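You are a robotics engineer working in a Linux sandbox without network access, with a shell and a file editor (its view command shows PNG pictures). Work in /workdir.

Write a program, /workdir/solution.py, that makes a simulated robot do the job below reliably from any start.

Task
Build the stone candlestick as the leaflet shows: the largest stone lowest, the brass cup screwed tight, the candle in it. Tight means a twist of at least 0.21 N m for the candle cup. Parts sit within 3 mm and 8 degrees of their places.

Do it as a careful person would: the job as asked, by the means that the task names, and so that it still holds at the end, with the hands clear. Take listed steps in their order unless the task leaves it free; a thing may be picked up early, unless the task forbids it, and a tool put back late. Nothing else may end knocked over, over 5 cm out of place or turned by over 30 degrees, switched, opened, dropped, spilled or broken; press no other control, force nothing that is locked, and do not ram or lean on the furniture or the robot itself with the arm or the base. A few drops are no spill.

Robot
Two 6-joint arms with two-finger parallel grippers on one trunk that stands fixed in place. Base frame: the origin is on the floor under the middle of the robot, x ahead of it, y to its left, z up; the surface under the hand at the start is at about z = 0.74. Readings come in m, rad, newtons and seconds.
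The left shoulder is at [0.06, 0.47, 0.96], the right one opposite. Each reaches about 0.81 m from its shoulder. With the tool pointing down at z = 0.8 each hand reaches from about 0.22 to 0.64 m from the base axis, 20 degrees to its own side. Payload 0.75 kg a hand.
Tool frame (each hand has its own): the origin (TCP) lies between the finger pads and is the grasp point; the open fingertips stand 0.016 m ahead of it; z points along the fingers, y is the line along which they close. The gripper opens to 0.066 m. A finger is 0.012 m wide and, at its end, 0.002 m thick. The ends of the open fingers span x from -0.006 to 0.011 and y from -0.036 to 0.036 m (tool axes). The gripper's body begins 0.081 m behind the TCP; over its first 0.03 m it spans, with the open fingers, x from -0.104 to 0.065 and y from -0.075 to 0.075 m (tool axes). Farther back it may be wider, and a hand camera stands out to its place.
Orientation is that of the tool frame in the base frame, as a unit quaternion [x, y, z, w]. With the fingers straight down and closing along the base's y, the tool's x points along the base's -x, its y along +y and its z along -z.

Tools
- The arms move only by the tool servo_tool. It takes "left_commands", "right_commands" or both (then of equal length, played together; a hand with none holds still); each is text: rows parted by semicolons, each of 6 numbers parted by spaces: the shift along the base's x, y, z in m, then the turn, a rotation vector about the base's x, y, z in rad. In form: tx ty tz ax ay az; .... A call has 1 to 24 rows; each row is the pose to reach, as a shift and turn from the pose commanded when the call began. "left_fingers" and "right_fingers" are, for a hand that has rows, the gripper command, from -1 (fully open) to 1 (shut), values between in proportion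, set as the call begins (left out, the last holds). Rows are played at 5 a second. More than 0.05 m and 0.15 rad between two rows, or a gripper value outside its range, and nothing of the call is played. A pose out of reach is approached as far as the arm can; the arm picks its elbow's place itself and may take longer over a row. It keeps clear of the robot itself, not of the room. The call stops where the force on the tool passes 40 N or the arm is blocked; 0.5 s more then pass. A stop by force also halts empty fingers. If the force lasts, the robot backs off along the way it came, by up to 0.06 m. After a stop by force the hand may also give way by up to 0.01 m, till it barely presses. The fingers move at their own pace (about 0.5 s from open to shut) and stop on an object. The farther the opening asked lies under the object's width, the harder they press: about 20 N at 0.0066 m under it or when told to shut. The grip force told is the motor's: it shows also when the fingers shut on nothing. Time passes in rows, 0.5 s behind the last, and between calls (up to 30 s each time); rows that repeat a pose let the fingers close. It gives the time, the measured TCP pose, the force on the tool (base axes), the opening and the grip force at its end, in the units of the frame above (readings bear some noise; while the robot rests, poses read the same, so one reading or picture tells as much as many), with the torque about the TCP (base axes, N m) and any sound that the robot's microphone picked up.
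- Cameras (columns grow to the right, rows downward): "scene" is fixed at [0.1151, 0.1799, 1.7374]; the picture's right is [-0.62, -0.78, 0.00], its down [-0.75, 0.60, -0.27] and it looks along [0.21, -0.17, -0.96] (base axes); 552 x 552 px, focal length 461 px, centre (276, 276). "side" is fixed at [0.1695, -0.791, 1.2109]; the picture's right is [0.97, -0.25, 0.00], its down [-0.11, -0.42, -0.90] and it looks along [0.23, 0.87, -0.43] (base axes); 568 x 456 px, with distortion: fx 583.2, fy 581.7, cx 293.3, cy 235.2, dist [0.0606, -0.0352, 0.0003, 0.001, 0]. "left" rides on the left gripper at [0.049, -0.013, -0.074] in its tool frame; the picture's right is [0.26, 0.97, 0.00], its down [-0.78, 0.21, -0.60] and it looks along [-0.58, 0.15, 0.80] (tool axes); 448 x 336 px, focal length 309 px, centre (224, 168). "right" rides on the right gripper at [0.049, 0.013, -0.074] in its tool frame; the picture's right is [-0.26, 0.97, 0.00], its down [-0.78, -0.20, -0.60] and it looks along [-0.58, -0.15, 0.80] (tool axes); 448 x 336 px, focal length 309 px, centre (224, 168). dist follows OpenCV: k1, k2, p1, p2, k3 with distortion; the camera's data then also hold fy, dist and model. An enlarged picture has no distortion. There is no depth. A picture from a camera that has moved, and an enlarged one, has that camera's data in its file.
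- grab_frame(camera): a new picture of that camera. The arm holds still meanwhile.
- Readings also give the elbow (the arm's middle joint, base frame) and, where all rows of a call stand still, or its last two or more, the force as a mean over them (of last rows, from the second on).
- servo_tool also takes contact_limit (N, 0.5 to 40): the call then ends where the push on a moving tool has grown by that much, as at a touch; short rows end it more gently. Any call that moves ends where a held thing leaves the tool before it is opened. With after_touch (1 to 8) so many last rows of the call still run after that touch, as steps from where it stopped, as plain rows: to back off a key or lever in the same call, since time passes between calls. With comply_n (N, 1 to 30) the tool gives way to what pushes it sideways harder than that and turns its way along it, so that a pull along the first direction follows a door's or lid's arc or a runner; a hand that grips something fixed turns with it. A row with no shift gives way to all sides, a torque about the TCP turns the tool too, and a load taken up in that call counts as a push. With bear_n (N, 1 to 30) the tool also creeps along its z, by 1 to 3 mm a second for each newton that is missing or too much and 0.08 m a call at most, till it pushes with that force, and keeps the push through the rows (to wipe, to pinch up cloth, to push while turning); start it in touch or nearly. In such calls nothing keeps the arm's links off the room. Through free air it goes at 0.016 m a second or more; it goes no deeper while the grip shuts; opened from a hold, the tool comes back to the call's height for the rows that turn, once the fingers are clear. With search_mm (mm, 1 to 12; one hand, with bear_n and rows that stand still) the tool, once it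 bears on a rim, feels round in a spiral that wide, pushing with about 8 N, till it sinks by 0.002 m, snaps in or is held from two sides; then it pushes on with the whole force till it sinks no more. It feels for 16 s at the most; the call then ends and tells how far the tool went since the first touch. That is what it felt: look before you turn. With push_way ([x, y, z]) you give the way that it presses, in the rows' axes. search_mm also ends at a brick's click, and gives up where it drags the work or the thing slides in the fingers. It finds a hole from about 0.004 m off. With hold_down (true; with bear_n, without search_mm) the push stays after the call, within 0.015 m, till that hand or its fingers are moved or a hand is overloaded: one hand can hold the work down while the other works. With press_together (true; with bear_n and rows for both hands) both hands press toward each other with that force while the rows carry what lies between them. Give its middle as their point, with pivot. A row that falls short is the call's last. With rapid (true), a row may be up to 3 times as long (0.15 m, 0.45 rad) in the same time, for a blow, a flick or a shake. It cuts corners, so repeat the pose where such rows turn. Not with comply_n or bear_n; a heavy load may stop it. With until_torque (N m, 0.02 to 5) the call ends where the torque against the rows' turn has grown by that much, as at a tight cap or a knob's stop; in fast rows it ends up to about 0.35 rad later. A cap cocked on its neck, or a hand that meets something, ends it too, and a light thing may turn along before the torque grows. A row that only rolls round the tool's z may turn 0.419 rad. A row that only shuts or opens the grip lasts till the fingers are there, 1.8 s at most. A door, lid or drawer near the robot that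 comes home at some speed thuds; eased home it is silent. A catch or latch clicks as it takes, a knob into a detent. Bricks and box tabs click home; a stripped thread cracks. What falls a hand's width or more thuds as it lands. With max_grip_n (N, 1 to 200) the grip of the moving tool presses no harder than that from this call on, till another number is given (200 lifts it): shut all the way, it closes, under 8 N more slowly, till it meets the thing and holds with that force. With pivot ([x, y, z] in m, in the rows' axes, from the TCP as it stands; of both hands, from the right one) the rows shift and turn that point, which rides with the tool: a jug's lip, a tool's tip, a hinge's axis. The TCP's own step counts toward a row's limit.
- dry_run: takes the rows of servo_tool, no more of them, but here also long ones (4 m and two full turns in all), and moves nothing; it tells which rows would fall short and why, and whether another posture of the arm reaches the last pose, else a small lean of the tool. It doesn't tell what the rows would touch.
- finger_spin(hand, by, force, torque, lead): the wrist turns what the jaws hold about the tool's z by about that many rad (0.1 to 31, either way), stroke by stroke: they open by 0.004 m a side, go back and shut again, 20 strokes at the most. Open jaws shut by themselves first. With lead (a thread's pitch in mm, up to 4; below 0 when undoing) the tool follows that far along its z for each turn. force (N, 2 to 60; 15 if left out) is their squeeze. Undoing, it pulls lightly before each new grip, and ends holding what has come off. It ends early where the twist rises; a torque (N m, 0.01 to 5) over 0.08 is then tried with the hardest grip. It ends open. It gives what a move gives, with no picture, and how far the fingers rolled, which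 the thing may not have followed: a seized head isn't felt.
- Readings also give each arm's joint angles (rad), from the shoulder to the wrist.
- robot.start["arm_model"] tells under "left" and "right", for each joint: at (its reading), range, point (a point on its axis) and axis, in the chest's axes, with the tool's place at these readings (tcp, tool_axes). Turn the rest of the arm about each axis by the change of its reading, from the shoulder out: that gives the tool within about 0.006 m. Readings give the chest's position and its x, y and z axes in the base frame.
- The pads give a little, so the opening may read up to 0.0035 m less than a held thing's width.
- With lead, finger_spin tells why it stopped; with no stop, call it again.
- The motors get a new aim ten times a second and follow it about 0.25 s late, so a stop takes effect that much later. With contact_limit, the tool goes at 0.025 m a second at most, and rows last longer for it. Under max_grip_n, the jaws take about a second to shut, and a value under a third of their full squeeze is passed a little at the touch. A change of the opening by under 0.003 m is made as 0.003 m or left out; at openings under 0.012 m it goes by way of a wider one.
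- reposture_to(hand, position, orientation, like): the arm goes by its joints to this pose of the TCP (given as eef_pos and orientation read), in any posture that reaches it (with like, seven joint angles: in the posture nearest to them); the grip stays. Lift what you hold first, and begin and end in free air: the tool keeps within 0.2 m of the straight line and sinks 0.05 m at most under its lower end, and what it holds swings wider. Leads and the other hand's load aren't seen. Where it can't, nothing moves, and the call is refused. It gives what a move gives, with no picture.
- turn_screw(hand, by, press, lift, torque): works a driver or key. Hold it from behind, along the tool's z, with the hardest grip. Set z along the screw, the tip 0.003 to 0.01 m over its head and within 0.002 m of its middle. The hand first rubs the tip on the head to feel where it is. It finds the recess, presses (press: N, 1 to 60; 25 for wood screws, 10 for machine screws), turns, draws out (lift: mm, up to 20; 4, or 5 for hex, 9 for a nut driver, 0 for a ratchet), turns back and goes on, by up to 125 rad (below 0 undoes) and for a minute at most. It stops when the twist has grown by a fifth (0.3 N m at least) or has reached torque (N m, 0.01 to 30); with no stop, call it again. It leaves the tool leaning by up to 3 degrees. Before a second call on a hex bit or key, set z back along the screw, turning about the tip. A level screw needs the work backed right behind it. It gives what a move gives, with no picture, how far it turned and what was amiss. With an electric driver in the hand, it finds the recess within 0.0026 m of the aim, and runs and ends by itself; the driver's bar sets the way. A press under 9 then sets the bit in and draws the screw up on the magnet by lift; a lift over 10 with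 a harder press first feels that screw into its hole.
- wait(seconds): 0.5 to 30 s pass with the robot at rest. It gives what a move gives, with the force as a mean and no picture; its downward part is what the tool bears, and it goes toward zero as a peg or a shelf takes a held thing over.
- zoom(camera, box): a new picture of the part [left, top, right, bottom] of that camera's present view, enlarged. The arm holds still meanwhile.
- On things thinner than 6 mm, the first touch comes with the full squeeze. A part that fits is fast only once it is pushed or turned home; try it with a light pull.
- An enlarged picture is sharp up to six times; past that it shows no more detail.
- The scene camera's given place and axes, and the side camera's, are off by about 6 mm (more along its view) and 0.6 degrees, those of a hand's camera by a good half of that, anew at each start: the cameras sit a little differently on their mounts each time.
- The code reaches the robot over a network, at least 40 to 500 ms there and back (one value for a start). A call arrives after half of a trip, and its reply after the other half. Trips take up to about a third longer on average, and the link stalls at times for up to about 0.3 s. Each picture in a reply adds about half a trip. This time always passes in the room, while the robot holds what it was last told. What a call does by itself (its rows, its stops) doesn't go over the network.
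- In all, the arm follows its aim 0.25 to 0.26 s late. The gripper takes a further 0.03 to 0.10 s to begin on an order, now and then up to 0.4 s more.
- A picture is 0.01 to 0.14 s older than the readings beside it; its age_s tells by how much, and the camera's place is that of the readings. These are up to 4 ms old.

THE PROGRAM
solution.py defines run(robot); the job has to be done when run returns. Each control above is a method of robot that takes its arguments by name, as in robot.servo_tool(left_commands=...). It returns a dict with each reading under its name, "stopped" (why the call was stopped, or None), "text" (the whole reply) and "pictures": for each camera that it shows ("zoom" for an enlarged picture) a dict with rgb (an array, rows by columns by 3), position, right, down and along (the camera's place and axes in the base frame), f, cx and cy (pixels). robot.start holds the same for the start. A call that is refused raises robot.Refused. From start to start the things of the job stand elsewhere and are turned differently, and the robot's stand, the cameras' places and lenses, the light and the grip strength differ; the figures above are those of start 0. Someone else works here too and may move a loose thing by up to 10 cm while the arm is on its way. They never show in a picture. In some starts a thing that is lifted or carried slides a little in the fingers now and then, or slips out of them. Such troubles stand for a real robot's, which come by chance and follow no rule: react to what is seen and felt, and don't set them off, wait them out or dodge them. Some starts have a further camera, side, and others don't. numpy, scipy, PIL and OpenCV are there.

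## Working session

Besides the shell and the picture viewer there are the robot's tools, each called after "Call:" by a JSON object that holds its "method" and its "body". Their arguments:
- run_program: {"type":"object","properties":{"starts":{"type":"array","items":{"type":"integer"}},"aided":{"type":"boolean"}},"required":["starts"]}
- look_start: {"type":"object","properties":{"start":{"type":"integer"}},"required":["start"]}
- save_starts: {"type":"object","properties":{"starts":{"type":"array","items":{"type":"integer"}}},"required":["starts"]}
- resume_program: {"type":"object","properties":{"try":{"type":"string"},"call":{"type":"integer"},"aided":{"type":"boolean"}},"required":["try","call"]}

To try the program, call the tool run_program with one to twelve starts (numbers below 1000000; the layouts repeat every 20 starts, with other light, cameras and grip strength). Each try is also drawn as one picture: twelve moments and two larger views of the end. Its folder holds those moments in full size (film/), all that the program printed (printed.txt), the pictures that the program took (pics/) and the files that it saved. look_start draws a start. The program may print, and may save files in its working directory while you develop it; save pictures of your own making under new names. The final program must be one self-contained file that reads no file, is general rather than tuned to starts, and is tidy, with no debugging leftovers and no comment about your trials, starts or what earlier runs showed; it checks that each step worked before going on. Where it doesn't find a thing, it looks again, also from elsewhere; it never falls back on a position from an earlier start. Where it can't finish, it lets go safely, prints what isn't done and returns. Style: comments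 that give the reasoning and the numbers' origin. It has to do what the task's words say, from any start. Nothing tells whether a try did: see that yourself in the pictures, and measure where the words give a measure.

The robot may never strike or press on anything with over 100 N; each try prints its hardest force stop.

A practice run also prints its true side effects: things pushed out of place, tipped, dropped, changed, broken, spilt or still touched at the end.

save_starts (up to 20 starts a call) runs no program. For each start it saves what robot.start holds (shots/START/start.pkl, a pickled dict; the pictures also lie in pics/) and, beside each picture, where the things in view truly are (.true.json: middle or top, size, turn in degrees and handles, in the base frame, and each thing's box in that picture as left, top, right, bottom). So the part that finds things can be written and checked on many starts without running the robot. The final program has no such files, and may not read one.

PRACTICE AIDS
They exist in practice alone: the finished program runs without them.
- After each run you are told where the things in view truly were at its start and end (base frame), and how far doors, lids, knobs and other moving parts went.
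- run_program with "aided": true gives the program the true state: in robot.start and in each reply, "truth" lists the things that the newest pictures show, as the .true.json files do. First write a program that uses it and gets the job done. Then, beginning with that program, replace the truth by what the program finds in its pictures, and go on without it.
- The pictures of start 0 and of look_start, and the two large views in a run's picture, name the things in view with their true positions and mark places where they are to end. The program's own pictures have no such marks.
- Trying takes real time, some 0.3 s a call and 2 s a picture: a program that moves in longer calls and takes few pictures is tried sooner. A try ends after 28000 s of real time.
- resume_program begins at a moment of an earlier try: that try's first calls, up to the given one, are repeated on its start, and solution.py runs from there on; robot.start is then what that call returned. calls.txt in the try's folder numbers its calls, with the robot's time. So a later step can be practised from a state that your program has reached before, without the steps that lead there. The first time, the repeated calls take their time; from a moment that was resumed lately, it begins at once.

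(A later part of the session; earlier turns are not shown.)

```bash
cd /workdir; cat src/d_arm.py src/f_hand.py
```

```text
# ------------------------------------------------------------------------------------------------- the arms

class Chain:
    """An arm's geometry.  Its six angles are: the heading of the arm's plane, the upper arm's lean from the
    vertical, the elbow's bend, and the wrist's roll, pitch and second roll."""

    def __init__(self, model, chest):
        points = np.array(model["point"])
        self.shoulder = points[1] + chest
        self.upper, self.fore = norm(points[3] - points[1]), norm(points[5] - points[3])
        self.hand = norm(model["tcp"] - points[5])

    def pose(self, angles):
        plane = turn(z=angles[0])
        forearm = plane @ turn(y=angles[1] + angles[2])
        axes = forearm @ turn(z=angles[3]) @ turn(y=angles[4]) @ turn(z=angles[5])
        elbow = self.shoulder + plane @ turn(y=angles[1])[:, 2] * self.upper
        return frame(elbow + forearm[:, 2] * self.fore + axes[:, 2] * self.hand, axes)

    def angles(self, pose):
        """The angles for a pose, elbow up and wrist bent down; out of reach the elbow comes out straight."""
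        wrist = pose[:3, 3] - pose[:3, 2] * self.hand - self.shoulder
        cosine = (wrist @ wrist - self.upper ** 2 - self.fore ** 2) / (2 * self.upper * self.fore)
        bend = np.arccos(np.clip(cosine, -1, 1))
        bearing = np.arctan2(wrist[1], wrist[0])
        leaning = (np.arctan2(np.hypot(*wrist[:2]), wrist[2])
                   - np.arctan2(self.fore * np.sin(bend), self.upper + self.fore * np.cos(bend)))
        rest = (turn(z=bearing) @ turn(y=leaning + bend)).T @ pose[:3, :3]
        return np.array([bearing, leaning, bend, np.arctan2(rest[1, 2], rest[0, 2]),
                         np.arccos(np.clip(rest[2, 2], -1, 1)), np.arctan2(rest[2, 1], -rest[2, 0])])


class Errors:
    """What lies between an arm's readings and the truth: an offset in each joint, the camera's seat on the hand
    and the arm's seat on the trunk.  The usual sizes follow the task sheet (2 to 6 degrees in all, mostly in the
    wrist; 3 mm and 0.35 degrees for a hand camera)."""
    usual = np.r_[np.radians([1.5, 0.7, 1.0, 3.0, 1.5, 2.0]), [0.003] * 3, [0.006] * 3, 0.02, 0.02, 0.005,
                  [0.003] * 2]

    def __init__(self, chain, mount, values=np.zeros(17)):
        self.chain, self.told_mount, self.values = chain, mount, values
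        self.mount = nudged(mount, values[6:12])
        seat = frame(chain.shoulder)
        self.seat = nudged(seat, np.r_[values[12:], 0]) @ inverse(seat)

    def true(self, reading):
        angles = self.chain.angles(reading)
        return self.seat @ self.chain.pose(angles + self.values[:6]) @ inverse(self.chain.pose(angles)) @ reading

    def camera(self, reading):
        return self.true(reading) @ self.mount

    def reading(self, pose):
        """The reading at which the tool truly has this pose."""
        local = inverse(self.seat) @ pose
        angles = self.chain.angles(local)
        return self.chain.pose(angles - self.values[:6]) @ inverse(self.chain.pose(angles)) @ local

    def fitted(self, fingers, sightings, gauge):
        """The errors that explain how the camera sees its own fingers and a gauge whose pose is known, and how
        badly each sighting of the gauge still fits.  fingers is a Fit in the tool's frame; a sighting is the
        tool's reading, the camera pose that was assumed, and the gauge's Fit in that picture."""
        def weights(fit):       # no fit is trusted beyond 0.2 mm and 0.06 degrees
            return np.linalg.cholesky(np.linalg.inv(fit.spread + np.diag([0.0002] * 3 + [0.001] * 3) ** 2)).T

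        terms = [(None, inverse(self.mount) @ fingers.pose, np.eye(4), weights(fingers))]
        terms += [(reading, inverse(camera) @ fit.pose, gauge, weights(fit)) for reading, camera, fit in sightings]

        def misses(scaled):
            errors = Errors(self.chain, self.told_mount, scaled * self.usual)
            return [weight @ step_between((errors.mount if reading is None else errors.camera(reading)) @ seen, true)
                    for reading, seen, true, weight in terms]

        found = least_squares(lambda x: np.concatenate(misses(x) + [x]), self.values / self.usual).x
        return Errors(self.chain, self.told_mount, found * self.usual), norm(np.array(misses(found)))[1:]


WIDE_OPEN = 0.066
# The hand as boxes in the tool's frame (low corner, high corner), with y counted outward from the middle: the
# palm, the camera, the motor behind, and the wrist.  From the task sheet and from pictures of the hand.
HAND = np.array([[(-0.025, 0, -0.17), (0.020, 0.075, -0.081)], [(0.020, 0, -0.125), (0.072, 0.036, -0.070)],
                 [(-0.105, 0, -0.18), (-0.055, 0.040, -0.105)], [(-0.055, 0, -0.24), (0.035, 0.045, -0.125)]])
# A finger in slices from its tip back, with y counted outward from its pad.
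FINGER = np.array([[(-0.0015, 0, 0.011), (0.009, 0.004, 0.0156)], [(-0.006, 0, 0.004), (0.011, 0.007, 0.011)],
                   [(-0.009, 0.001, -0.006), (0.013, 0.012, 0.004)], [(-0.014, 0.002, -0.018), (0.016, 0.017, -0.006)],
                   [(-0.018, 0.003, -0.03), (0.018, 0.022, -0.018)], [(-0.022, 0.004, -0.081), (0.022, 0.042, -0.03)]])


class Arm:
    """One arm.  Poses are true ones in the scene's frame, unless they are called readings."""

    def __init__(self, robot, side, scene):
        self.robot, self.side, self.scene, self.outward = robot, side, scene, 1 if side == "left" else -1
        self.chain = Chain(robot.start["arm_model"][side], np.array(robot.start["chest position"]))
        self.note(robot.start)
        self.errors = Errors(self.chain, inverse(self.reading) @ camera_pose(robot.start["pictures"][side]))
        self.aim = self.reading             # the commanded pose
        self.held = self.grip = None        # the part in the fingers, and its pose in the tool's frame
        self.other = None

    def note(self, reply):
        axes = Rotation.from_quat(reply[self.side + "_orientation"]).as_matrix()
        self.reading, self.gap = frame(reply[self.side + "_eef_pos"], axes), reply[self.side + "_finger_gap"]
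        self.joints = reply[self.side + "_joint angles"]

    @property
    def pose(self):
        return self.errors.true(self.reading)

    def bearing(self, point):
        return np.arctan2(*(point - self.chain.shoulder)[1::-1])

    def hide_in(self, view, whole=True):
        """Masks this hand, or only its fingers, in a view."""
        palm = [box(low * [1, 0, 1] - high * [0, 1, 0], high) for low, high in HAND] if whole else []
        for block in [*Fingers(self.gap).wedges(2.1 if whole else 1.7), *palm]:
            view.hide(carry(self.pose, block), round(view.focal / (300 if whole else 80)) + 1)

    # ---- what the arm can do

    def strain(self, pose):
        """0 for an easy posture, rising to 1 where a joint is at its limit or the elbow all but straight."""
        _, leaning, bend, roll, pitch, spin = self.chain.angles(self.errors.reading(pose))
        return max(0, 1 - min((bend - 0.3) / 0.4, (2.8 - bend) / 0.3, (1.4 - leaning) / 0.1, (2.4 - abs(roll)) / 0.6,
                              (pitch - 0.25) / 0.3, (2.17 - pitch) / 0.15, (2.98 - abs(spin)) / 0.4))

    def in_reach(self, pose):
        """The pose, drawn level toward the shoulder as far as it takes to leave the elbow a little bent."""
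        wrist = self.errors.reading(pose) @ [0, 0, -self.chain.hand, 1]
        out = wrist[:3] - self.chain.shoulder
        most = np.sqrt(max((0.975 * (self.chain.upper + self.chain.fore)) ** 2 - out[2] ** 2, 0.01))
        return shifted(pose, np.r_[unit(out[:2]) * min(most - norm(out[:2]), 0), 0])

    def room(self, pose, gap, obstacles, load=None):
        """The least distance from the fingers, the rest of the hand, the forearm and a load (points in the
        tool's frame) to the obstacles and the ground."""
        boxes = np.vstack([HAND + [[-0.003] * 3, [0.003] * 3], FINGER + [0, gap / 2, 0]])
        local = carry(inverse(pose), obstacles)
        local = local[norm(local - [0, 0, -0.09]) < 0.2]
        folded = np.c_[local[:, 0], np.abs(local[:, 1]), local[:, 2]]
        gaps = [norm(np.maximum(np.maximum(boxes[:, :1] - folded, folded - boxes[:, 1:]), 0)).min(initial=1)]
        corners = boxes[:, box((0, 0, 0), (1, 1, 1)).astype(int), np.arange(3)].reshape(-1, 3)
        corners = np.vstack([corners, corners * [1, -1, 1]])
        if load is not None:
            gaps.append(norm(np.maximum(np.maximum(load.min(0) - local, local - load.max(0)), 0)).min(initial=1))
            corners = np.vstack([corners, load])
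        corners = carry(pose, corners)
        gaps.append((corners[:, 2] - self.scene.floor(corners)).min())
        wrist, tall = carry(pose, [0, 0, -self.chain.hand]), obstacles[obstacles[:, 2] > 0.84]
        for back in (0.05, 0.1, 0.15):          # the forearm, 0.04 m in radius, rises from the wrist to the elbow
            gaps.append(norm(tall - wrist - back * unit(self.chain.shoulder - wrist)).min(initial=1) - 0.04)
        return min(gaps)

    # ---- moving

    def order(self, control, **arguments):
        """Calls a control of the robot.  An idle arm gives a little, too, when the other one moves."""
        try:
            reply = control(**arguments)
        except self.robot.Refused as refusal:
            raise Trouble(f"the robot refused a move: {refusal}") from refusal
        self.note(reply)
        self.other.note(reply)
        if self.held and "left the tool" in (reply["stopped"] or ""):
            raise self.lost()
        if "force" in (reply["stopped"] or ""):
            raise Trouble(f"the {self.side} hand met something on its way")
        return reply

    def servo(self, steps, gap=None, **options):
        options[self.side + "_commands"] = ";".join(" ".join(f"{value:.5f}" for value in row) for row in steps)
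        if gap is not None:
            options[self.side + "_fingers"] = float(np.clip(1 - 2 * gap / WIDE_OPEN, -1, 1))
        reply = self.order(self.robot.servo_tool, **options)
        self.aim = self.reading if reply["stopped"] else nudged(self.aim, steps[-1])
        return reply

    def take_aim(self):
        """Commands the present pose outright.  Rows only add to the command, which gets lost on the way where
        a move falls short; from here on it is known again."""
        trace('  aim was', st(self.reading, self.aim))  # dev
        self.aim = self.reading
        self.order(self.robot.reposture_to, hand=self.side, position=self.aim[:3, 3].tolist(),
                   orientation=Rotation.from_matrix(self.aim[:3, :3]).as_quat().tolist(), like=list(self.joints))
        trace('  aim now', st(self.reading, self.aim))  # dev

    def lost(self):
        part, self.held = self.held, None
        return Trouble(f"the {part.name} slipped out of the fingers")

    def fingers(self, gap, **options):
        return self.servo(np.zeros((4, 6)), gap, **options)

    def follow(self, readings, gap=None):
        """Plays a list of readings as rows.  They count from where the arm is, so its lag is carried along."""
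        for first in range(0, len(readings), 22):
            origin = readings[first - 1] if first else self.reading
            self.servo([step_between(origin, reading) for reading in readings[first:first + 22]], gap)

    def straight(self, start, end, stride):
        step = step_between(start, end)
        count = int(max(norm(step[:3]) / stride, norm(step[3:]) / (4 * stride))) + 1
        return [self.errors.reading(nudged(start, step * share)) for share in eased(count)]

    def swing(self, start, end, stride):
        """Between two poses by the joints, so that the wrist never winds past its stop."""
        a, b = (self.chain.angles(self.errors.reading(pose)) for pose in (start, end))
        poses = [self.chain.pose(a + share * (b - a)) for share in np.linspace(0, 1, 13)]
        steps = np.array([step_between(*pair) for pair in zip(poses, poses[1:])])
        count = int(12 * max(norm(steps[:, :3]).max() / stride, norm(steps[:, 3:]).max() / (4 * stride))) + 1
        return [self.chain.pose(a + share * (b - a)) for share in eased(count)]

    def steer(self, target, within=0.002, tries=4, stride=0.015):
        """Goes straight to a pose.  The soft joints leave the tool short of it, so the rest is asked for again."""
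        for _ in range(tries):
            self.follow(self.straight(self.pose, target, stride))
            miss = step_between(self.pose, target)
            if norm(miss[:3]) < within and norm(miss[3:]) < 8 * within:
                return True
        return False

    def travel(self, target, within=0.004, gap=None):
        """Up, across at the lowest height that clears everything by 25 mm, and down; the fingers go to a gap."""
        start, obstacles = self.pose, self.scene.obstacles(self.held)
        load = None if self.held is None else carry(self.grip, self.held.skin)
        stride = 0.03 if self.held is None else 0.02
        for height in np.arange(0.82, 1.13, 0.03):
            ends = [self.in_reach(shifted(pose, UP * max(height - pose[2, 3], 0))) for pose in (start, target)]
            way = [self.errors.true(reading) for reading in self.swing(*ends, 0.03)]
            if all(self.room(pose, max(gap or 0, self.gap), obstacles, load) > 0.025 for pose in ends[:1] + way):
                break
        if ends[0][2, 3] > start[2, 3] + 0.002:
            self.steer(ends[0], 0.008, stride=stride)
        self.follow(self.swing(self.pose, ends[1], stride), gap)
        if not self.steer(target, within, stride=stride) and norm(self.pose[:3, 3] - target[:3, 3]) > 0.02:
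            raise Trouble(f"the {self.side} hand did not get where it was sent")

    def stand(self, target):
        """Goes to a place to wait or watch from, unless the hand is about there."""
        if norm(self.pose[:3, 3] - target[:3, 3]) > 0.03:
            self.travel(target, 0.02, None if self.held else WIDE_OPEN)

    def park(self):
        """Out to the side, where the arm hides nothing from the scene camera; with a load, low over the table."""
        place = (0.38, 0.54 * self.outward, 0.93) if self.held else (0.25, 0.62 * self.outward, 1.03)
        self.stand(frame(place, turn(z=0.7 * self.outward * (self.held is None)) @ DOWN))

    def rates(self):
        """The tool's step for a turn of each joint, as columns."""
        angles = self.chain.angles(self.reading)
        here = self.chain.pose(angles)
        return np.array([step_between(here, self.chain.pose(angles + 1e-5 * each)) / 1e-5 for each in np.eye(6)]).T

    def land(self, target, point, within, tries):
        """Comes down on a pose so that a point in the tool's frame is sideways within so much of its place.
        The joints stick, so small corrections get lost; but their lag repeats to 0.5 or 1 mm when a move does.
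        So the same loop, 40 mm up, a little aside and down, is made again with the last miss taken off.  Later
        misses are mostly chance, and only a part of them is taken off."""
        offs = []  # dev
        for count in range(tries):
            miss = step_between(self.pose, target)
            if count > 1 and norm(miss[:3]) < 0.004:
                miss = miss / min(count, 3)
            up, aside = np.r_[UP * 0.04, 0, 0, 0], self.rates() @ [0.012, 0, 0, 0.03, 0, 0.03]
            rows = int(max(norm((miss + up + aside)[:3]) / 0.016, norm((miss + aside)[3:]) / 0.06)) + 1
            self.servo([(miss + up) * share + aside * max(2 * share - 1, 0) for share in np.arange(1, rows + 1) / rows]
                       + [miss + up * share + aside * max(2 * share - 1, 0)
                          for share in (0.9, 0.7, 0.5, 0.3, 0.15, 0.05, 0)])
            off = carry(self.pose, point) - carry(target, point)
            offs.append(mm(off))  # dev
            if norm(off[:2]) < within and -0.003 < off[2] < 0.004:
                trace('   land', *offs)  # dev
                return True
        trace('   land FAILED', *offs)  # dev
        return False

    def settle(self, height):
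        """Straight down to a height; the last millimetres in steps that are too short to overshoot much."""
        self.sink(self.pose[2, 3] - height - 0.001, 0.005)
        for _ in range(4):
            rest = self.pose[2, 3] - height
            if rest > 0.001:
                self.servo([np.r_[-UP * min(rest, 0.004) * share, 0, 0, 0] for share in (0.5, 1)])

    def sink(self, depth, stride):
        """Straight down, without corrections, which would only strain against the rod."""
        self.follow(self.straight(self.pose, shifted(self.pose, -UP * depth), stride))

    def wiggle(self, depth, radius=0.002, count=24, period=6):
        """Down by depth while the wrist leads the tool round small circles.  That frees a part that cants."""
        wrist = self.rates()[:, 3:5]
        shares = np.arange(1, count + 1) / count
        radii = radius * np.clip(np.minimum(shares / 0.3, (1 - shares) / 0.12), 0, 1)
        circles = ring(period)[np.arange(count) % period, :2] * radii[:, None]
        self.servo(circles @ np.linalg.pinv(wrist[:2], 0.1).T @ wrist.T - np.outer(shares, np.r_[UP * depth, 0, 0, 0]))

    # ---- seeing

    def look(self, points=None):
        """A picture from the hand's camera, enlarged round these points if any, with the fingers masked."""
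        picture = self.robot.start["pictures"][self.side]
        size, area = np.array(np.shape(picture["rgb"])[1::-1]), None
        if points is not None:
            pixels = View(picture, self.errors.camera(self.reading)).pixels(points)
            half = size / 2 * np.clip(((np.ptp(pixels, axis=0) + 24) / size).max(), 0.25, 1)
            middle = np.clip((pixels.min(0) + pixels.max(0)) / 2, half, size - half)
            area = [*map(float, middle - half), *map(float, middle + half)] if half[0] < 0.45 * size[0] else None
        if area:
            picture = self.robot.zoom(camera=self.side, box=area)["pictures"]["zoom"]
        else:
            picture = self.robot.grab_frame(camera=self.side)["pictures"][self.side]
        # The camera's place comes with more digits than the tool's, and from the picture's own moment.
        self.reading = camera_pose(picture) @ inverse(self.errors.told_mount)
        view = View(picture, self.errors.camera(self.reading))
        view.reading, view.tool = self.reading, self.pose
        self.hide_in(view, whole=False)
        return view


def eased(count):
    """Shares of a move for its rows: count at full speed, with a slower one at each end."""
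    speeds = np.r_[0.45, np.ones(count - 1), 0.55] if count > 1 else np.ones(1)
    return np.cumsum(speeds) / speeds.sum()


# ------------------------------------------------------------------------------------------------- taking hold
PAD = np.array([0.003, 0.0, 0.004])     # where a part is met, in the tool's frame: 12 mm behind the fingertips
PLAY = 0.0004                           # what is left of an arm's errors once it is gauged


def waist(part, closing):
    """For fingers that close along this line in a part's frame: the middle between the points where they meet
    it, its width there, and how far these points are from lying opposite one another."""
    ends = np.outer([1, -1], unit(closing * [1, 1, 0]))
    width = part.shape.reach(ends).sum()
    if not isinstance(part.shape, Stone):
        return UP * part.hold, width, 0.0
    touches = part.shape.touch(ends)
    return touches.mean(0), width, norm(np.cross(touches[0] - touches[1], ends[0]))


def opening(part, grip):
    return min(waist(part, grip[1, :3])[1] + 0.013, WIDE_OPEN)


def spins_true(grip):
    """Whether a part sits on the axis that the wrist rolls about, to 1.5 mm and 1.5 degrees."""
    return abs(grip[0, 3]) < 0.0015 and lean(grip @ frame(axes=DOWN)) < 0.026


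def holds(part):
    """The ways to hold a part, cheapest first: a cost, the hand's slant, and the part's pose in the tool's frame.
    A pitch above 0 lowers the camera's side of the hand.  A stone may be taken with a roll as well."""
    rolls, choices = (0, -0.15, 0.15, -0.3, 0.3) if isinstance(part.shape, Stone) else (0,), []
    for closing in np.arange(16) * np.pi / 8:
        middle, width, skew = waist(part, turn(z=closing)[:, 0])
        # Both points of touch have to lie on the pads, and the open fingers need 4 mm a side.
        if skew > 0.01 or width > WIDE_OPEN - 0.008:
            continue
        for pitch, roll in itertools.product((0, 0.15, 0.3, 0.45, 0.6, 0.8, -0.2, -0.4, -0.8), rolls):
            axes = turn(z=closing - np.pi / 2) @ turn(y=-pitch) @ turn(x=roll) @ DOWN
            # The cup has to sit on the wrist's own axis.  A part may slide, so it is held as deep as it allows.
            tool = frame(middle - axes @ (PAD * [part.name != "cup", 1, 1]), axes)
            low = carry(tool, np.vstack(Fingers(width).wedges(0)))[:, 2].min() + part.half[2] + part.dip
            cost = 2 * pitch ** 2 + 5 * abs(roll) + 200 * skew + 100 * (width - 2 * part.half[1])
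            choices.append((cost, (pitch, roll), inverse(shifted(tool, axes[:, 2] * max(-low, 0) / axes[2, 2]))))
    return sorted(choices, key=lambda choice: choice[0])


def effort(arm, poses, gap, obstacles, least_room=0.001):
    """A cost for passing through some tool poses, from the joints' strain and the want of room; or infinity."""
    strain = max(arm.strain(pose) for pose in poses)
    room = min(arm.room(pose, gap, obstacles) for pose in poses) if strain < 1 else 0
    return 1.5 * strain ** 2 + least_room / room if room > least_room else np.inf


def above_ground(arm, tool, gap):
    """How far a tool pose has to be raised for the fingertips to clear what the part lies on."""
    return max(0.0014 - arm.room(tool, gap, np.zeros((0, 3))), 0)


def examine(arm, part):
    """Two close views from different sides give a part's place, its tilt, and which way round a stone lies.
    If it has been moved but is still in sight, it is looked at again where it now is."""
    ways = [np.eye(3)]
    if isinstance(part.shape, Stone) or part.handled:
        ways += [turn(*tilt) for tilt in 0.25 * ring(4)]
    if isinstance(part.shape, Stone):
        ways = [turn(z=a) @ turn(x=b) @ way for way in ways for a in (0, np.pi) for b in (0, np.pi)[:1 + part.handled]]
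    for _ in range(2):
        views = []
        for pose in viewpoints(arm, part.pose[:3, 3], 2, (0.17, 0.22), 0.7, part.pose[2, 3] + 0.06,
                               lambda pose: pose[:3, :3] @ arm.errors.mount[:3, 2]):
            arm.travel(pose, 0.02, WIDE_OPEN)
            views.append(arm.look())
        if not views:
            raise Trouble(f"the {part.name} lies where no hand can look at it")
        fit = max((Fit(part.shape, part.pose @ frame(axes=way), views, part.doubt(0.006, 0.004), 0.01, PLAY)
                   for way in ways), key=lambda each: each.match)
        trace('  examine', part.name, np.round(fit.matches, 2), st(part.pose, fit.pose), 'at', mm(fit.pose[:3, 3]), 'lean', np.degrees(lean(fit.pose)).round())  # dev
        for view in views: keep('exam', view, part=part.name, fit=fit.pose)  # dev
        if min(fit.matches) > 0.5:
            part.place(fit.pose)
            return
        fit = part.find(Look(views), norm(GRID - part.pose[:2, 3]) < 0.05)
        if not fit:
            break
        part.place(fit.pose)
    raise Trouble(f"the {part.name} is not where it was")


def grasp(arm, part, grip):
    """Comes down on a part, looking again on the way, and grips it.  The hand is put right while the fingertips
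    are still above the part, and from there it goes straight down."""
    def miss():
        view = arm.look()
        fit = Fit(part.shape, part.pose, [view], [0.002, 0.002, 0.0007, 0.01, 0.01, 0.05], 0.004, PLAY / 4)
        trace('  near', round(fit.match, 2), st(part.pose, fit.pose), 'pad', mm(carry(inverse(arm.pose) @ fit.pose @ inverse(grip), PAD) - PAD))  # dev
        keep('near', view, part=part.name, fit=fit.pose)  # dev
        if fit.match < 0.4:
            raise Trouble(f"the {part.name} is not where it was")
        part.pose = fit.pose
        return np.abs(carry(inverse(arm.pose) @ part.pose @ inverse(grip), PAD) - PAD)

    tips = carry(part.pose @ inverse(grip), Fingers.tip)[:, 2].min()
    over = carry(part.pose, part.skin)[:, 2].max() + 0.002 - tips
    arm.travel(shifted(part.pose @ inverse(grip), UP * (over + 0.01)), 0.008, opening(part, grip))
    miss()
    # The closing fingers push the part to their middle; across them it stays where it is, so the cup, which has
    # to spin true, must be met more exactly.
    allowed = np.array([0.0012 if part.name == "cup" else 0.0025, 0.003, 0.003])
    for attempt in range(4):
        target = part.pose @ inverse(grip)
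        arm.land(shifted(target, UP * over), PAD, allowed[0] / 2, 6)
        arm.settle(target[2, 3])
        if (miss() < allowed * (1 + attempt / 3)).all():
            break
    else:
        raise Trouble(f"the fingers do not get round the {part.name}")
    grip = inverse(arm.pose) @ part.pose
    middle = carry(grip, waist(part, grip[1, :3])[0])
    trace('  waist in tool', mm(middle))  # dev
    arm.held, arm.grip, part.pose, part.handled = part, shifted(grip, [0, -middle[1], 0]), None, True
    arm.fingers(0.0)


def in_hand(arm):
    """Measures how the part sits in the fingers.  Held at two points it may slide, or pivot about their line."""
    part = arm.held
    middle, width, _ = waist(part, arm.grip[1, :3])
    if arm.gap < width - 0.01:
        raise arm.lost()
    view, pivot, best = arm.look(), frame(carry(arm.grip, middle)), None
    for angle, slide in itertools.product((0, -0.15, 0.15, -0.3, 0.3, -0.5, 0.5), (0, 0.005, 0.01, -0.005)):
        guess = view.tool @ pivot @ frame(axes=turn(y=angle)) @ inverse(pivot) @ arm.grip
        fit = Fit(part.shape, shifted(guess, -UP * slide), [view], [0.0015] * 3 + [0.06] * 3, 0.003, PLAY / 4)
        best = fit if best is None or fit.match > best.match + 0.03 else best
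        if best.match > 0.85:
            break
    trace('  in hand', round(best.match, 2), st(arm.grip, inverse(view.tool) @ best.pose), 'gap', mm(arm.gap))  # dev
    keep('held', view, part=part.name, fit=best.pose)  # dev
    if best.match < 0.4:
        raise Trouble(f"the {part.name} does not sit in the fingers as it should")
    arm.grip = inverse(view.tool) @ best.pose
    return best.pose


def release(arm):
    """Opens the fingers, and leaves the part where it is."""
    part = arm.held
    part.pose, arm.held = arm.pose @ arm.grip, None
    arm.fingers(opening(part, arm.grip))
```

```bash
cd /workdir; sed -n 250,275p src/g_job.py; cat src/a_geometry.py src/c_vision2_kit.py src/d0_scene.py src/e_gauge.py
```

```text
        while np.isfinite(costs.min()) and (len(choices) < 4 or least(choices)[0] > 10 and len(choices) < 60):
            spot = GRID[np.unravel_index(costs.argmin(), costs.shape)]
            cost, costs[norm(GRID - spot) < 0.05] = costs.min(), np.inf
            straight = arm.bearing(np.r_[spot, 0]) - heading(inverse(arm.grip) @ frame(axes=DOWN))
            for off in (0, -0.8, 0.8, -1.57, 1.57, np.pi):
                part.pose = frame([*spot, scene.floor(spot) + part.half[2]], turn(z=straight + off))
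                tool = part.pose @ inverse(arm.grip)
                lift = above_ground(arm, tool, gap)
                here = effort(arm, [shifted(tool, UP * (lift + height)) for height in (0.001, 0.03)], gap, obstacles)
                if np.isfinite(here):
                    choices.append((cost + here + 0.2 * abs(off) + 100 * lift + (self.best_hold(part) or [20])[0],
                                    part.pose))
                    if not isinstance(part.shape, Stone):
                        break
        part.pose = None
        if not choices:
            raise Trouble(f"there is no room to put the {part.name} down")
        trace(' put down', part.name, mm(least(choices)[1][:3, 3]), 'cost', round(least(choices)[0], 1), len(choices))  # dev
        return least(choices)[1]

    def put_down(self, arm, keep_clear=False):
        part, rest, short = arm.held, self.resting_place(arm, keep_clear), 0.0
        self.stand_by(arm.other, rest[:3, 3])
        arm.travel(shifted(rest @ inverse(arm.grip), UP * 0.035), 0.008)
        try:
            in_hand(arm)
"""Builds the stone candlestick.

The scene camera says roughly where the parts lie.  Everything fine is done with the hand cameras, by laying a
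known outline of a part on the edges in a picture.  The plinth, seen from several sides, is also the gauge that
takes the joints' errors out of each arm's readings.  Each part is looked at, taken, measured again as it sits in
the fingers, brought over the rod and let down; then it is checked that it is on.

Poses are 4 x 4 matrices; lengths are in metres and angles in radians.
"""
import copy
import itertools

import cv2
import numpy as np
from scipy.linalg import block_diag
from scipy.optimize import least_squares
from scipy.spatial.transform import Rotation

TABLE = 0.74                    # height of the table top, from the task sheet
UP = np.array([0.0, 0.0, 1.0])
DOWN = np.diag([-1.0, 1.0, -1.0])       # the tool's axes with the fingers down and the camera toward the robot


class Trouble(Exception):
    """A step did not work; the caller looks again and starts the step anew."""


# ------------------------------------------------------------------------------------------------- geometry

def norm(v):
    return np.linalg.norm(v, axis=-1)


def unit(v):
    return v / np.maximum(norm(v), 1e-12)[..., None]


def wrap(angle):
    return (angle + np.pi) % (2 * np.pi) - np.pi


def turn(x=0.0, y=0.0, z=0.0):
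    """The rotation matrix of a rotation vector."""
    return cv2.Rodrigues(np.array([x, y, z], float))[0]


def turn_of(matrix):
    return Rotation.from_matrix(matrix[:3, :3]).as_rotvec()


def turn_between(a, b):
    """The shortest rotation that takes the direction a to the direction b."""
    axis = np.cross(a, b)
    return turn(*unit(axis) * np.arctan2(norm(axis), np.dot(a, b)))


def frame(place=(0, 0, 0), axes=np.eye(3)):
    pose = np.eye(4)
    pose[:3, :3], pose[:3, 3] = axes, place
    return pose


def inverse(pose):
    return frame(-pose[:3, :3].T @ pose[:3, 3], pose[:3, :3].T)


def carry(pose, points):
    return np.asarray(points, float) @ pose[:3, :3].T + pose[:3, 3]


def shifted(pose, by):
    return frame(pose[:3, 3] + by, pose[:3, :3])


def nudged(pose, step):
    """The pose shifted by step[:3] and turned about its own origin by step[3:]."""
    return frame(pose[:3, 3] + step[:3], turn(*step[3:]) @ pose[:3, :3])


def step_between(start, end):
    """The step that nudges one pose to the other."""
    return np.r_[end[:3, 3] - start[:3, 3], turn_of(end[:3, :3] @ start[:3, :3].T)]


def heading(pose):
    return np.arctan2(pose[1, 0], pose[0, 0])


def lean(pose):
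    """The angle between a pose's z axis and the vertical."""
    return np.arccos(np.clip(pose[2, 2], -1, 1))


def ring(count):
    """Unit vectors round the z axis."""
    angle = (np.arange(count) + 0.5) * 2 * np.pi / count
    return np.c_[np.cos(angle), np.sin(angle), np.zeros(count)]


def least(choices):
    """The choice whose first entry, its cost, is least; None if there is no choice."""
    return min(choices, key=lambda choice: choice[0], default=None)


def kit():
    """The plinth, and the parts in the leaflet's order.  Shapes and tones were measured from pictures of them."""
    def stone(name, tone, spread, half, waves):
        return Part(name, Stone(half, waves), tone, spread, half[2] / 1000 + BOARD_HEIGHT / 2)

    brass = (-0.6, 0.15, 0.75), (0.9, 0.35, 0.3)
    return Part("plinth", Plinth(), (-0.65, -0.10, -0.19), (0.17, 0.06, 0.06), 0.0), [
        stone("grey stone", (-0.27, -0.1, -0.19), (0.15, 0.05, 0.06), (44.1, 28.1, 12),
              (1002, 0, 21, -15, -2, 4, 26, 24, -3, -2, -5, 1, 1, -2)),
        stone("white stone", (0.14, -0.06, -0.11), (0.12, 0.05, 0.05), (38.5, 26.6, 11),
              (996, 0, -24, -14, 2, -3, 18, -18, 5, 0, -11, 9, -3, 1)),
        stone("red stone", (-0.68, 0.47, 0), (0.25, 0.15, 0.08), (33.7, 23.5, 10.5),
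              (1001, 0, 26, 9, -4, 0, 2, -38, -1, 0, 3, 0, 3, 1)),
        stone("tan stone", (-0.11, 0.01, 0.03), (0.15, 0.05, 0.06), (28.7, 21.5, 9.5),
              (1000, 0, 18, 31, -2, 4, 14, 31, 1, -1, -2, 3, 2, -2)),
        stone("black stone", (-1, -0.08, -0.17), (0.25, 0.08, 0.08), (23.6, 19, 9),
              (1000, 0, -13, -22, -3, 2, 7, 36, -2, 0, -6, 3, 3, -1)),
        Part("collar", Turned([(4.35, -5), (13.9, -5), (13.9, 5), (4.35, 5)]),
             (-0.7, 0.22, 0.07), (0.25, 0.1, 0.08), 0.021, dip=0.002),
        Part("drip dish", Turned([(4.35, -4.5), (25.3, -4.5), (27, 4.5), (25.3, 4.5), (24.2, -2.4), (4.35, -2.4)]),
             *brass, 0.0205, hold=0.0035, dip=0.004, rise=0.0021),
        Part("cup", Turned([(0, -17), (8.8, -17), (8.8, -4.2), (14.1, -4.2), (14.2, 17), (10.75, 17), (10.75, -3),
                            (0, -3)]), *brass, 0.025, hold=0.007, rise=0.014),
        Part("candle", Turned([(0, -50), (9, -50), (10.45, -44.5), (10.45, 29.8), (3.1, 41.3), (0.7, 41.3), (0.7, 50),
                               (0, 50)], plain=True), (-0.9, 0.95, -0.24), (0.35, 0.25, 0.12), 0.058, hold=-0.002)]


# ------------------------------------------------------------------------------------------------- the table
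# The front edge of the plate that the arms stand on.
BASE_PLATE = np.array([(0.18, y, z) for y in np.arange(-0.65, 0.65, 0.02) for z in (0.79, 0.82, 0.85)])
WORK_AREA = (GRID[..., 0] < 0.7) & (np.abs(GRID[..., 1]) < 0.62)


class Scene:
    """Where everything is, in the scene camera's frame; the arms are gauged to agree with it."""

    def __init__(self, robot):
        self.robot, self.whole = robot, robot.start["pictures"]["scene"]
        self.plinth, self.parts = kit()
        self.boards = self.ground = np.zeros(GRID.shape[:2], bool)
        self.clutter, self.random = [BASE_PLATE], np.random.default_rng(0)

    def tiles(self):
        """Three enlarged pictures that cover the work area, at about 1 mm to a pixel."""
        whole, size = View(self.whole, camera_pose(self.whole)), np.array(np.shape(self.whole["rgb"])[1::-1])
        views = []
        for right, left in ((-0.55, -0.1), (-0.22, 0.22), (0.1, 0.58)):
            corners = np.clip(whole.pixels(box((0.21, right, 0.76), (0.66, left, 0.76))), 0, size)
            half = size / 2 * np.clip((np.ptp(corners, axis=0) / size).max(), 0.2, 1)
            middle = np.clip((corners.min(0) + corners.max(0)) / 2, half, size - half)
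            picture = self.robot.zoom(camera="scene", box=[*map(float, middle - half), *map(float, middle + half)])
            views.append(View(picture["pictures"]["zoom"], camera_pose(picture["pictures"]["zoom"])))
        return views

    def shadow(self, part, eye, height):
        """The cells that a part covers when a picture from this eye is laid flat at this height."""
        points = carry(part.pose, part.skin)
        flat = eye + (points - eye) * ((height - eye[2]) / (points[:, 2:] - eye[2]))
        if part is self.plinth:
            low = part.skin[:, 2] < PLINTH_TOP + 0.001
            return cells_within(np.vstack([flat[low], points[low]])) | cells_within(flat[~low])
        return cells_within(flat)

    def ground_part(self, part, eye):
        """From a metre away a part's distance and tilt are less sure than the height of what it lies on."""
        sight, upright = part.pose[:3, 3] - eye, lean(part.pose) < 0.5
        axes = turn(z=heading(part.pose)) if upright else part.pose[:3, :3]
        above = -(part.skin @ axes[2]).min()
        if upright and not part.handled and isinstance(part.shape, Turned):         # on its peg or in its ring
            place = eye + sight * (TABLE + part.rest - eye[2]) / sight[2]
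        else:
            place = eye + sight * (TABLE + PLINTH_TOP + above - eye[2]) / sight[2]
            if self.floor(place) < TABLE + PLINTH_TOP:
                place = eye + sight * (TABLE + BOARD_HEIGHT / 2 + above - eye[2]) / sight[2]
                place[2] = self.floor(place) + above
        part.pose = frame(place, axes)

    def find_plinth(self, look):
        fit, eye = self.plinth.search(look, WORK_AREA), look.views[0].eye
        if fit is None:
            raise Trouble("the plinth is not to be seen")
        sight = fit.pose[:3, 3] - eye
        self.move_plinth(frame(eye + sight * (TABLE - eye[2]) / sight[2], turn(z=heading(fit.pose))))

    def survey(self, held=None):
        """Finds the plinth and the loose parts again, the boards, and whatever else stands on the table."""
        look = Look(self.tiles())
        for view in look.views: keep('tile', view)  # dev
        self.find_plinth(look)
        eye, free = look.views[0].eye, WORK_AREA.copy()
        beside, found = ~self.shadow(self.plinth, eye, TABLE + 0.02), []
        for part in self.parts:
            if not part.built and part is not held:
                part.pose, fit = None, part.find(look, free, beside)
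                if fit:
                    part.place(fit.pose)
                    found.append(part)
            if part.pose is not None:
                free &= ~self.shadow(part, eye, TABLE + 0.02)
        self.chart(look, eye)
        for part in found:
            self.ground_part(part, eye)

    def move_plinth(self, pose):
        """Gives the plinth a new pose, by the least turn that its four like sides allow; the stack goes along."""
        if self.plinth.pose is not None:
            pose = squared(pose, self.plinth.pose)
            for part in self.parts:
                if part.pose is not None and norm(part.pose[:2, 3] - self.plinth.pose[:2, 3]) < 0.005:
                    part.pose = pose @ inverse(self.plinth.pose) @ part.pose
        self.plinth.pose = pose

    def chart(self, look, eye):
        """Maps the boards, the bare ground that a part can be put on, and the clutter to keep away from."""
        tone, source = look.flat(TABLE + 0.004)
        parts = np.zeros(GRID.shape[:2], bool)
        for part in [self.plinth] + self.parts:
            if part.pose is not None:
                parts |= grown(self.shadow(part, eye, TABLE + 0.004), 0.006)
        blue = likeness(tone, BOARD_TONE - [0.08, 0, 0], (0.25, 0.07, 0.07)) > 0.2
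        self.boards = np.zeros_like(blue)
        for patch in patches(disc_mean(blue, 0.004) > 0.6, 0.008):
            corners = cv2.boxPoints(cv2.minAreaRect(GRID[patch].astype(np.float32)))
            self.boards |= grown(cells_within(corners), CELL)
        wood = disc_mean(likeness(tone, (-0.05, 0, 0), (0.16, 0.035, 0.045)) > 0.1, 0.006) > 0.5
        # Specks are shadows.
        self.ground = ~np.any(patches(disc_mean(wood | self.boards | parts, 0.006) < 0.5, 0.001), axis=0)
        # Before the table's front edge there is only the floor; what else is no ground stands on the table.
        other = ~self.ground & (source >= 0) & (GRID[..., 0] > 0.3)
        self.clutter = [BASE_PLATE]
        for patch in patches(disc_mean(other, 0.008) > 0.5, 0.001):
            patch = cells_within(GRID[patch])
            rim = GRID[::4, ::4][(patch & grown(~patch, 0.008))[::4, ::4]]
            # In the middle it is the leaflet, 0.27 m high and leaning back; at the sides lie low cloths.
            top, back = (0.27, 0.3) if np.abs(GRID[patch][:, 1]).min() < 0.25 else (0.07, 0.0)
            self.clutter += [np.c_[rim + [back * z, 0], np.full(len(rim), TABLE + z)] for z in np.arange(0, top, 0.02)]

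    def footprint(self, part):
        return cells_within(carry(part.pose, part.skin))

    def taken(self, but):
        """The cells under all parts but one."""
        return np.any([self.footprint(part) for part in [self.plinth] + self.parts
                       if part.pose is not None and part is not but], 0)

    def floor(self, points):
        """The height of what a thing at these places would lie on."""
        heights = BOARD_HEIGHT * self.boards[cell_of(points)]
        if self.plinth.pose is not None:
            local = (points[..., :2] - self.plinth.pose[:2, 3]) @ self.plinth.pose[:2, :2]
            heights = np.where(np.abs(local).max(-1) < PLINTH_HALF, PLINTH_TOP, heights)
        return TABLE + heights

    def obstacles(self, *without):
        return np.vstack(self.clutter + [carry(part.pose, part.skin) for part in [self.plinth] + self.parts
                                         if part.pose is not None and part not in without])


def squared(pose, like):
    """A pose, turned by the quarter turns that bring its heading nearest to another's."""
    return pose @ frame(axes=turn(z=round(wrap(heading(like) - heading(pose)) / (np.pi / 2)) * np.pi / 2))


def patches(mask, area):
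    """The connected pieces of a mask that have at least this area."""
    count, labels, stats, _ = cv2.connectedComponentsWithStats(mask.astype(np.uint8))
    return [labels == index for index in range(1, count) if stats[index, cv2.CC_STAT_AREA] * CELL ** 2 > area]


# ------------------------------------------------------------------------------------------------- gauging an arm

def aimed(arm, point, distance, axes):
    """The tool's pose with these axes that has a point in the middle of the camera's picture."""
    return frame(point - axes @ carry(arm.errors.mount, UP * distance), axes)


def viewpoints(arm, aim, count, distances, swing, lowest, trait):
    """Tool poses from which the camera sees a point, as unlike in some trait as the arm's reach allows.  They are
    drawn by chance, so a second try looks from elsewhere."""
    obstacles, random, poses = arm.scene.obstacles(), arm.scene.random, []
    for _ in range(80 * count):
        axes = turn(*random.uniform(-0.45, 0.45, 2)) @ turn(z=arm.bearing(aim) + random.uniform(-swing, swing)) @ DOWN
        pose = aimed(arm, aim, random.uniform(*distances), axes)
        if pose[2, 3] > lowest and arm.strain(pose) < 0.8:
            poses.append(pose)
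    traits, chosen = np.array([trait(pose) for pose in poses]), []
    apart = 9 + norm(traits - traits.mean(0)) if poses else np.zeros(0)
    while len(chosen) < count and apart.max(initial=0) > 0:
        index = apart.argmax()
        if arm.room(poses[index], WIDE_OPEN, obstacles) > 0.03:
            chosen.append(poses[index])
            apart = np.minimum(apart, norm(traits - traits[index]))
        apart[index] = 0
    return sorted(chosen, key=lambda pose: arm.chain.angles(pose)[5])


def sight_plinth(plinth, view):
    """The plinth as one picture shows it, when the camera's own pose may be degrees off.  The block is fitted
    first.  That leaves the tilt unsure by a degree or two, so the rod is tried at several."""
    found = plinth.search(Look([view]), norm(GRID - plinth.pose[:2, 3]) < 0.08, loose=True)
    if found is None:
        return None
    doubt, middle = [0.02] * 3 + [0.1] * 3, frame(UP * 0.02)
    block = Fit(Plinth(ROD_TOP), squared(found.pose, plinth.pose), [view], doubt, 0.004).pose
    return max((Fit(plinth.shape, block @ middle @ frame(axes=turn(*tilt)) @ inverse(middle), [view], doubt, 0.002)
                for tilt in np.vstack([np.zeros(3), 0.02 * ring(6)])), key=lambda fit: fit.match)


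def gauge(arm):
    """Finds the arm's errors from pictures of the plinth, which has to stand still through all of them."""
    scene, plinth = arm.scene, arm.scene.plinth
    before, sightings, views = plinth.pose, [], []
    # The hand stays 6 cm over the rod's tip, in case the plinth is moved meanwhile.
    for pose in viewpoints(arm, plinth.pose[:3, 3] + UP * 0.05, 6, (0.24, 0.34), 1.5, TABLE + ROD_TOP + 0.06,
                           lambda pose: arm.chain.angles(pose) * [2, 2, 1, 1.5, 1.5, 0.7]):
        arm.travel(pose, 0.02, WIDE_OPEN)
        view = arm.look()
        views.append(View(dict(rgb=view.rgb, f=view.focal, cx=view.centre[0], cy=view.centre[1]), arm.errors.mount))
        keep('gauge', view, fit=plinth.pose)  # dev
        fit = sight_plinth(plinth, view)
        if fit and fit.match > 0.6:
            sightings.append((view.reading, view.pose, fit))
    arm.park()
    scene.find_plinth(Look(scene.tiles()))
    if norm(plinth.pose[:3, 3] - before[:3, 3]) > 0.003:
        raise Trouble("the plinth was moved while the arm was gauged")
    fingers = Fit(Fingers(arm.gap), np.eye(4), views, [0.004] * 3 + [0.008] * 3, 0.008)
    while len(sightings) >= 4 and fingers.match > 0.6:
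        errors, misses = arm.errors.fitted(fingers, sightings, before)
        if misses.max() < 5:        # in standard deviations; a good sighting has 1 to 3
            arm.errors = errors
            return misses
        sightings.pop(misses.argmax())
    raise Trouble(f"the {arm.side} camera's pictures of the plinth do not agree")
```

```bash
cd /workdir; cat dev/hook.py dev/x8.py dev/build.py; wc runs/021_start8/trace.txt; grep -n "candle" runs/021_start8/trace.txt | head -5
```

```text
# ---- dev hooks
import pickle, time, traceback, zlib, base64
np.set_printoptions(precision=2, suppress=True, linewidth=200)
DEV = []; SPY = []
class Spy:
    def __init__(s, robot): s.r = robot; s.start = robot.start; s.Refused = robot.Refused; s.truth = {}; s.n = 0; s.t = 0; s.note(robot.start); SPY.append(s); s.log = open('trace.txt', 'w')
    def note(s, r):
        s.t = r.get('time_s', s.t)
        for t in r.get('truth') or []:
            n = t['name']
            k = {86:'grey stone',75:'white stone',66:'red stone',56:'tan stone',46:'black stone'}.get(round(max(t['size'])*1000), n) if n == 'drilled stone' else {'slate plinth':'plinth','wooden collar':'collar','candle cup':'cup'}.get(n, n)
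            s.truth[k] = t
    def __getattr__(s, k):
        def f(**a):
            r = getattr(s.r, k)(**a); s.note(r); s.n += 1
            if 'time_s' in r and 'left_eef_pos' in r or 'right_eef_pos' in r: s.last = r
            if r.get('stopped'): trace('  [stopped: %s]' % r['stopped'][:150])
            return r
        return f
def trace(*a):
    s = SPY[0]; line = ' '.join(' '.join(str(x).split()) if not isinstance(x, str) else x for x in a).replace('[ ', '[')
    s.log.write('%d %s\n' % (s.n, line)); s.log.flush()
    if 'TROUBLE' in line: print(s.n, line.strip()[8:])
def keep(tag, view, **k):
    ok, png = cv2.imencode('.png', view.rgb); n = k.get('part', 'plinth'); s = SPY[0]
    DEV.append(dict(tag=tag, n=s.n, png=png, pic=dict(f=view.focal, cx=view.centre[0], cy=view.centre[1]), pose=view.pose, open=np.packbits(view.open > 0), tool=getattr(view, 'tool', None), truth=s.truth.get(n), tplinth=s.truth.get('plinth'), plinth=JOB[0].plinth.pose if JOB else None, **k))
    t = s.truth.get(n)
    if t and tag in ('side', 'placed'): trace('      truth', mm(np.array(t['centre']) - [*s.truth['plinth']['centre'][:2], 0]), 'tilt', t.get('tilt'))
def mm(v): return (np.asarray(v) * 1000).round(1)
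def st(a, b): d = step_between(a, b); return '%s mm %s deg' % (' '.join(str(mm(d[:3])).split()), ' '.join(str(np.degrees(d[3:]).round(1)).split()))
JOB = []
RESUME = None
def checkpoint(job):
    s = SPY[0]; sc = job.scene; st0 = {k: v for k, v in s.start.items() if k != 'pictures'}
    st0['pictures'] = {c: {k: (np.zeros_like(v) if k == 'rgb' else v) for k, v in p.items()} for c, p in s.start['pictures'].items()}
    d = dict(n=s.n, start=st0, maps=(sc.boards, sc.ground, sc.clutter), built=job.plinth.shape.built, parts=[(p.pose, p.built) for p in [job.plinth] + job.parts],
             arms=[(a.errors.values, a.reading, a.gap, job.gauged.get(a), a.held and a.held.name, a.grip) for a in job.arms])
    open('ck%d.z' % s.n, 'wb').write(zlib.compress(pickle.dumps(d)))
def restore(robot):
    d = pickle.loads(zlib.decompress(base64.b64decode(RESUME))); robot.start = d['start']; robot.n = d['n']; job = Job(robot); sc = job.scene
    sc.boards, sc.ground, sc.clutter = d['maps']; job.plinth.shape.built = d['built']
    for p, (q, b) in zip([job.plinth] + job.parts, d['parts']): p.pose, p.built = q, b
    for a, (v, r, g, at, held, grip) in zip(job.arms, d['arms']):
        a.errors = Errors(a.chain, a.errors.told_mount, v); a.reading, a.gap, a.grip = r, g, grip; a.held = next((p for p in job.parts if p.name == held), None)
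        if at is not None: job.gauged[a] = at
    return job
def run(robot):
    robot = Spy(robot); t0 = time.time()
    try:
        job = restore(robot) if RESUME else Job(robot); JOB.append(job); main(job); print('done', robot.n, round(time.time() - t0))
    except Exception: e = traceback.format_exc(); trace(e); print(e.splitlines()[-1])
    pickle.dump(DEV, open('dev.pkl', 'wb'))
def main(job): job.build()
import os
def spin(self, arm):
    for i in range(5):
        r = arm.order(self.robot.finger_spin, hand=arm.side, by=12, force=20, torque=0.3, lead=1.25)
        trace('  spin', r['text'][:600].replace('\n', ' | '), 'at', mm(arm.pose[:3, 3] - self.plinth.pose[:3, 3]), arm.joints)
        self.on_rod(self.cup, arm.other); self.cup.pose = None
        if 'twist' in r['text'] or 'tight' in r['text']: break
    self.tight = True
def main(job):
    global WOUND
    if int(os.getcwd().split('start')[-1].split('/')[0]) in (9, 6): Job.screw = spin; WOUND = 0.0
    job.look_round(); job.prepare()
    for p in job.parts[:7]: p.built = True
    job.build()
import glob,sys,os,base64
src=''.join(open(f).read() for f in sorted(glob.glob('/workdir/src/*.py')))
open('/workdir/dev/sol.py','w').write(src+'\ndef trace(*a, **k): pass\nkeep=mm=st=checkpoint=trace\n')
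if len(sys.argv)>1:
    if sys.argv[1]=='final': src=''.join(l for l in src.splitlines(True) if not l.rstrip().endswith('# dev'))
    extra='' if sys.argv[1]=='final' else ''.join('\n\n'+(open(f'/workdir/dev/{a}.py').read() if not a.endswith('.z') else 'RESUME = %r\n'%base64.b64encode(open(a,'rb').read())) for a in sys.argv[1:])
    open('/workdir/solution.py','w').write(src+extra)
print(len(src.splitlines()),'lines')
  249  2836 13681 runs/021_start8/trace.txt
93:233 == candle
94:240   examine candle [0.85 0.88] [1. -0.6 0.3] mm [0.1 0.1 -0. ] deg at [453. -371.2 798.3] lean 0.0
95:240  take candle right cost 0.15 slant 9.0
144:314   on rod candle 0.85 0.85 [0.2 0.1 3. ] mm [0.1 -0.1 -0. ] deg
157:346   on rod candle 0.88 0.88 [0.2 0. 2.8] mm [0.1 -0.1 0. ] deg
```

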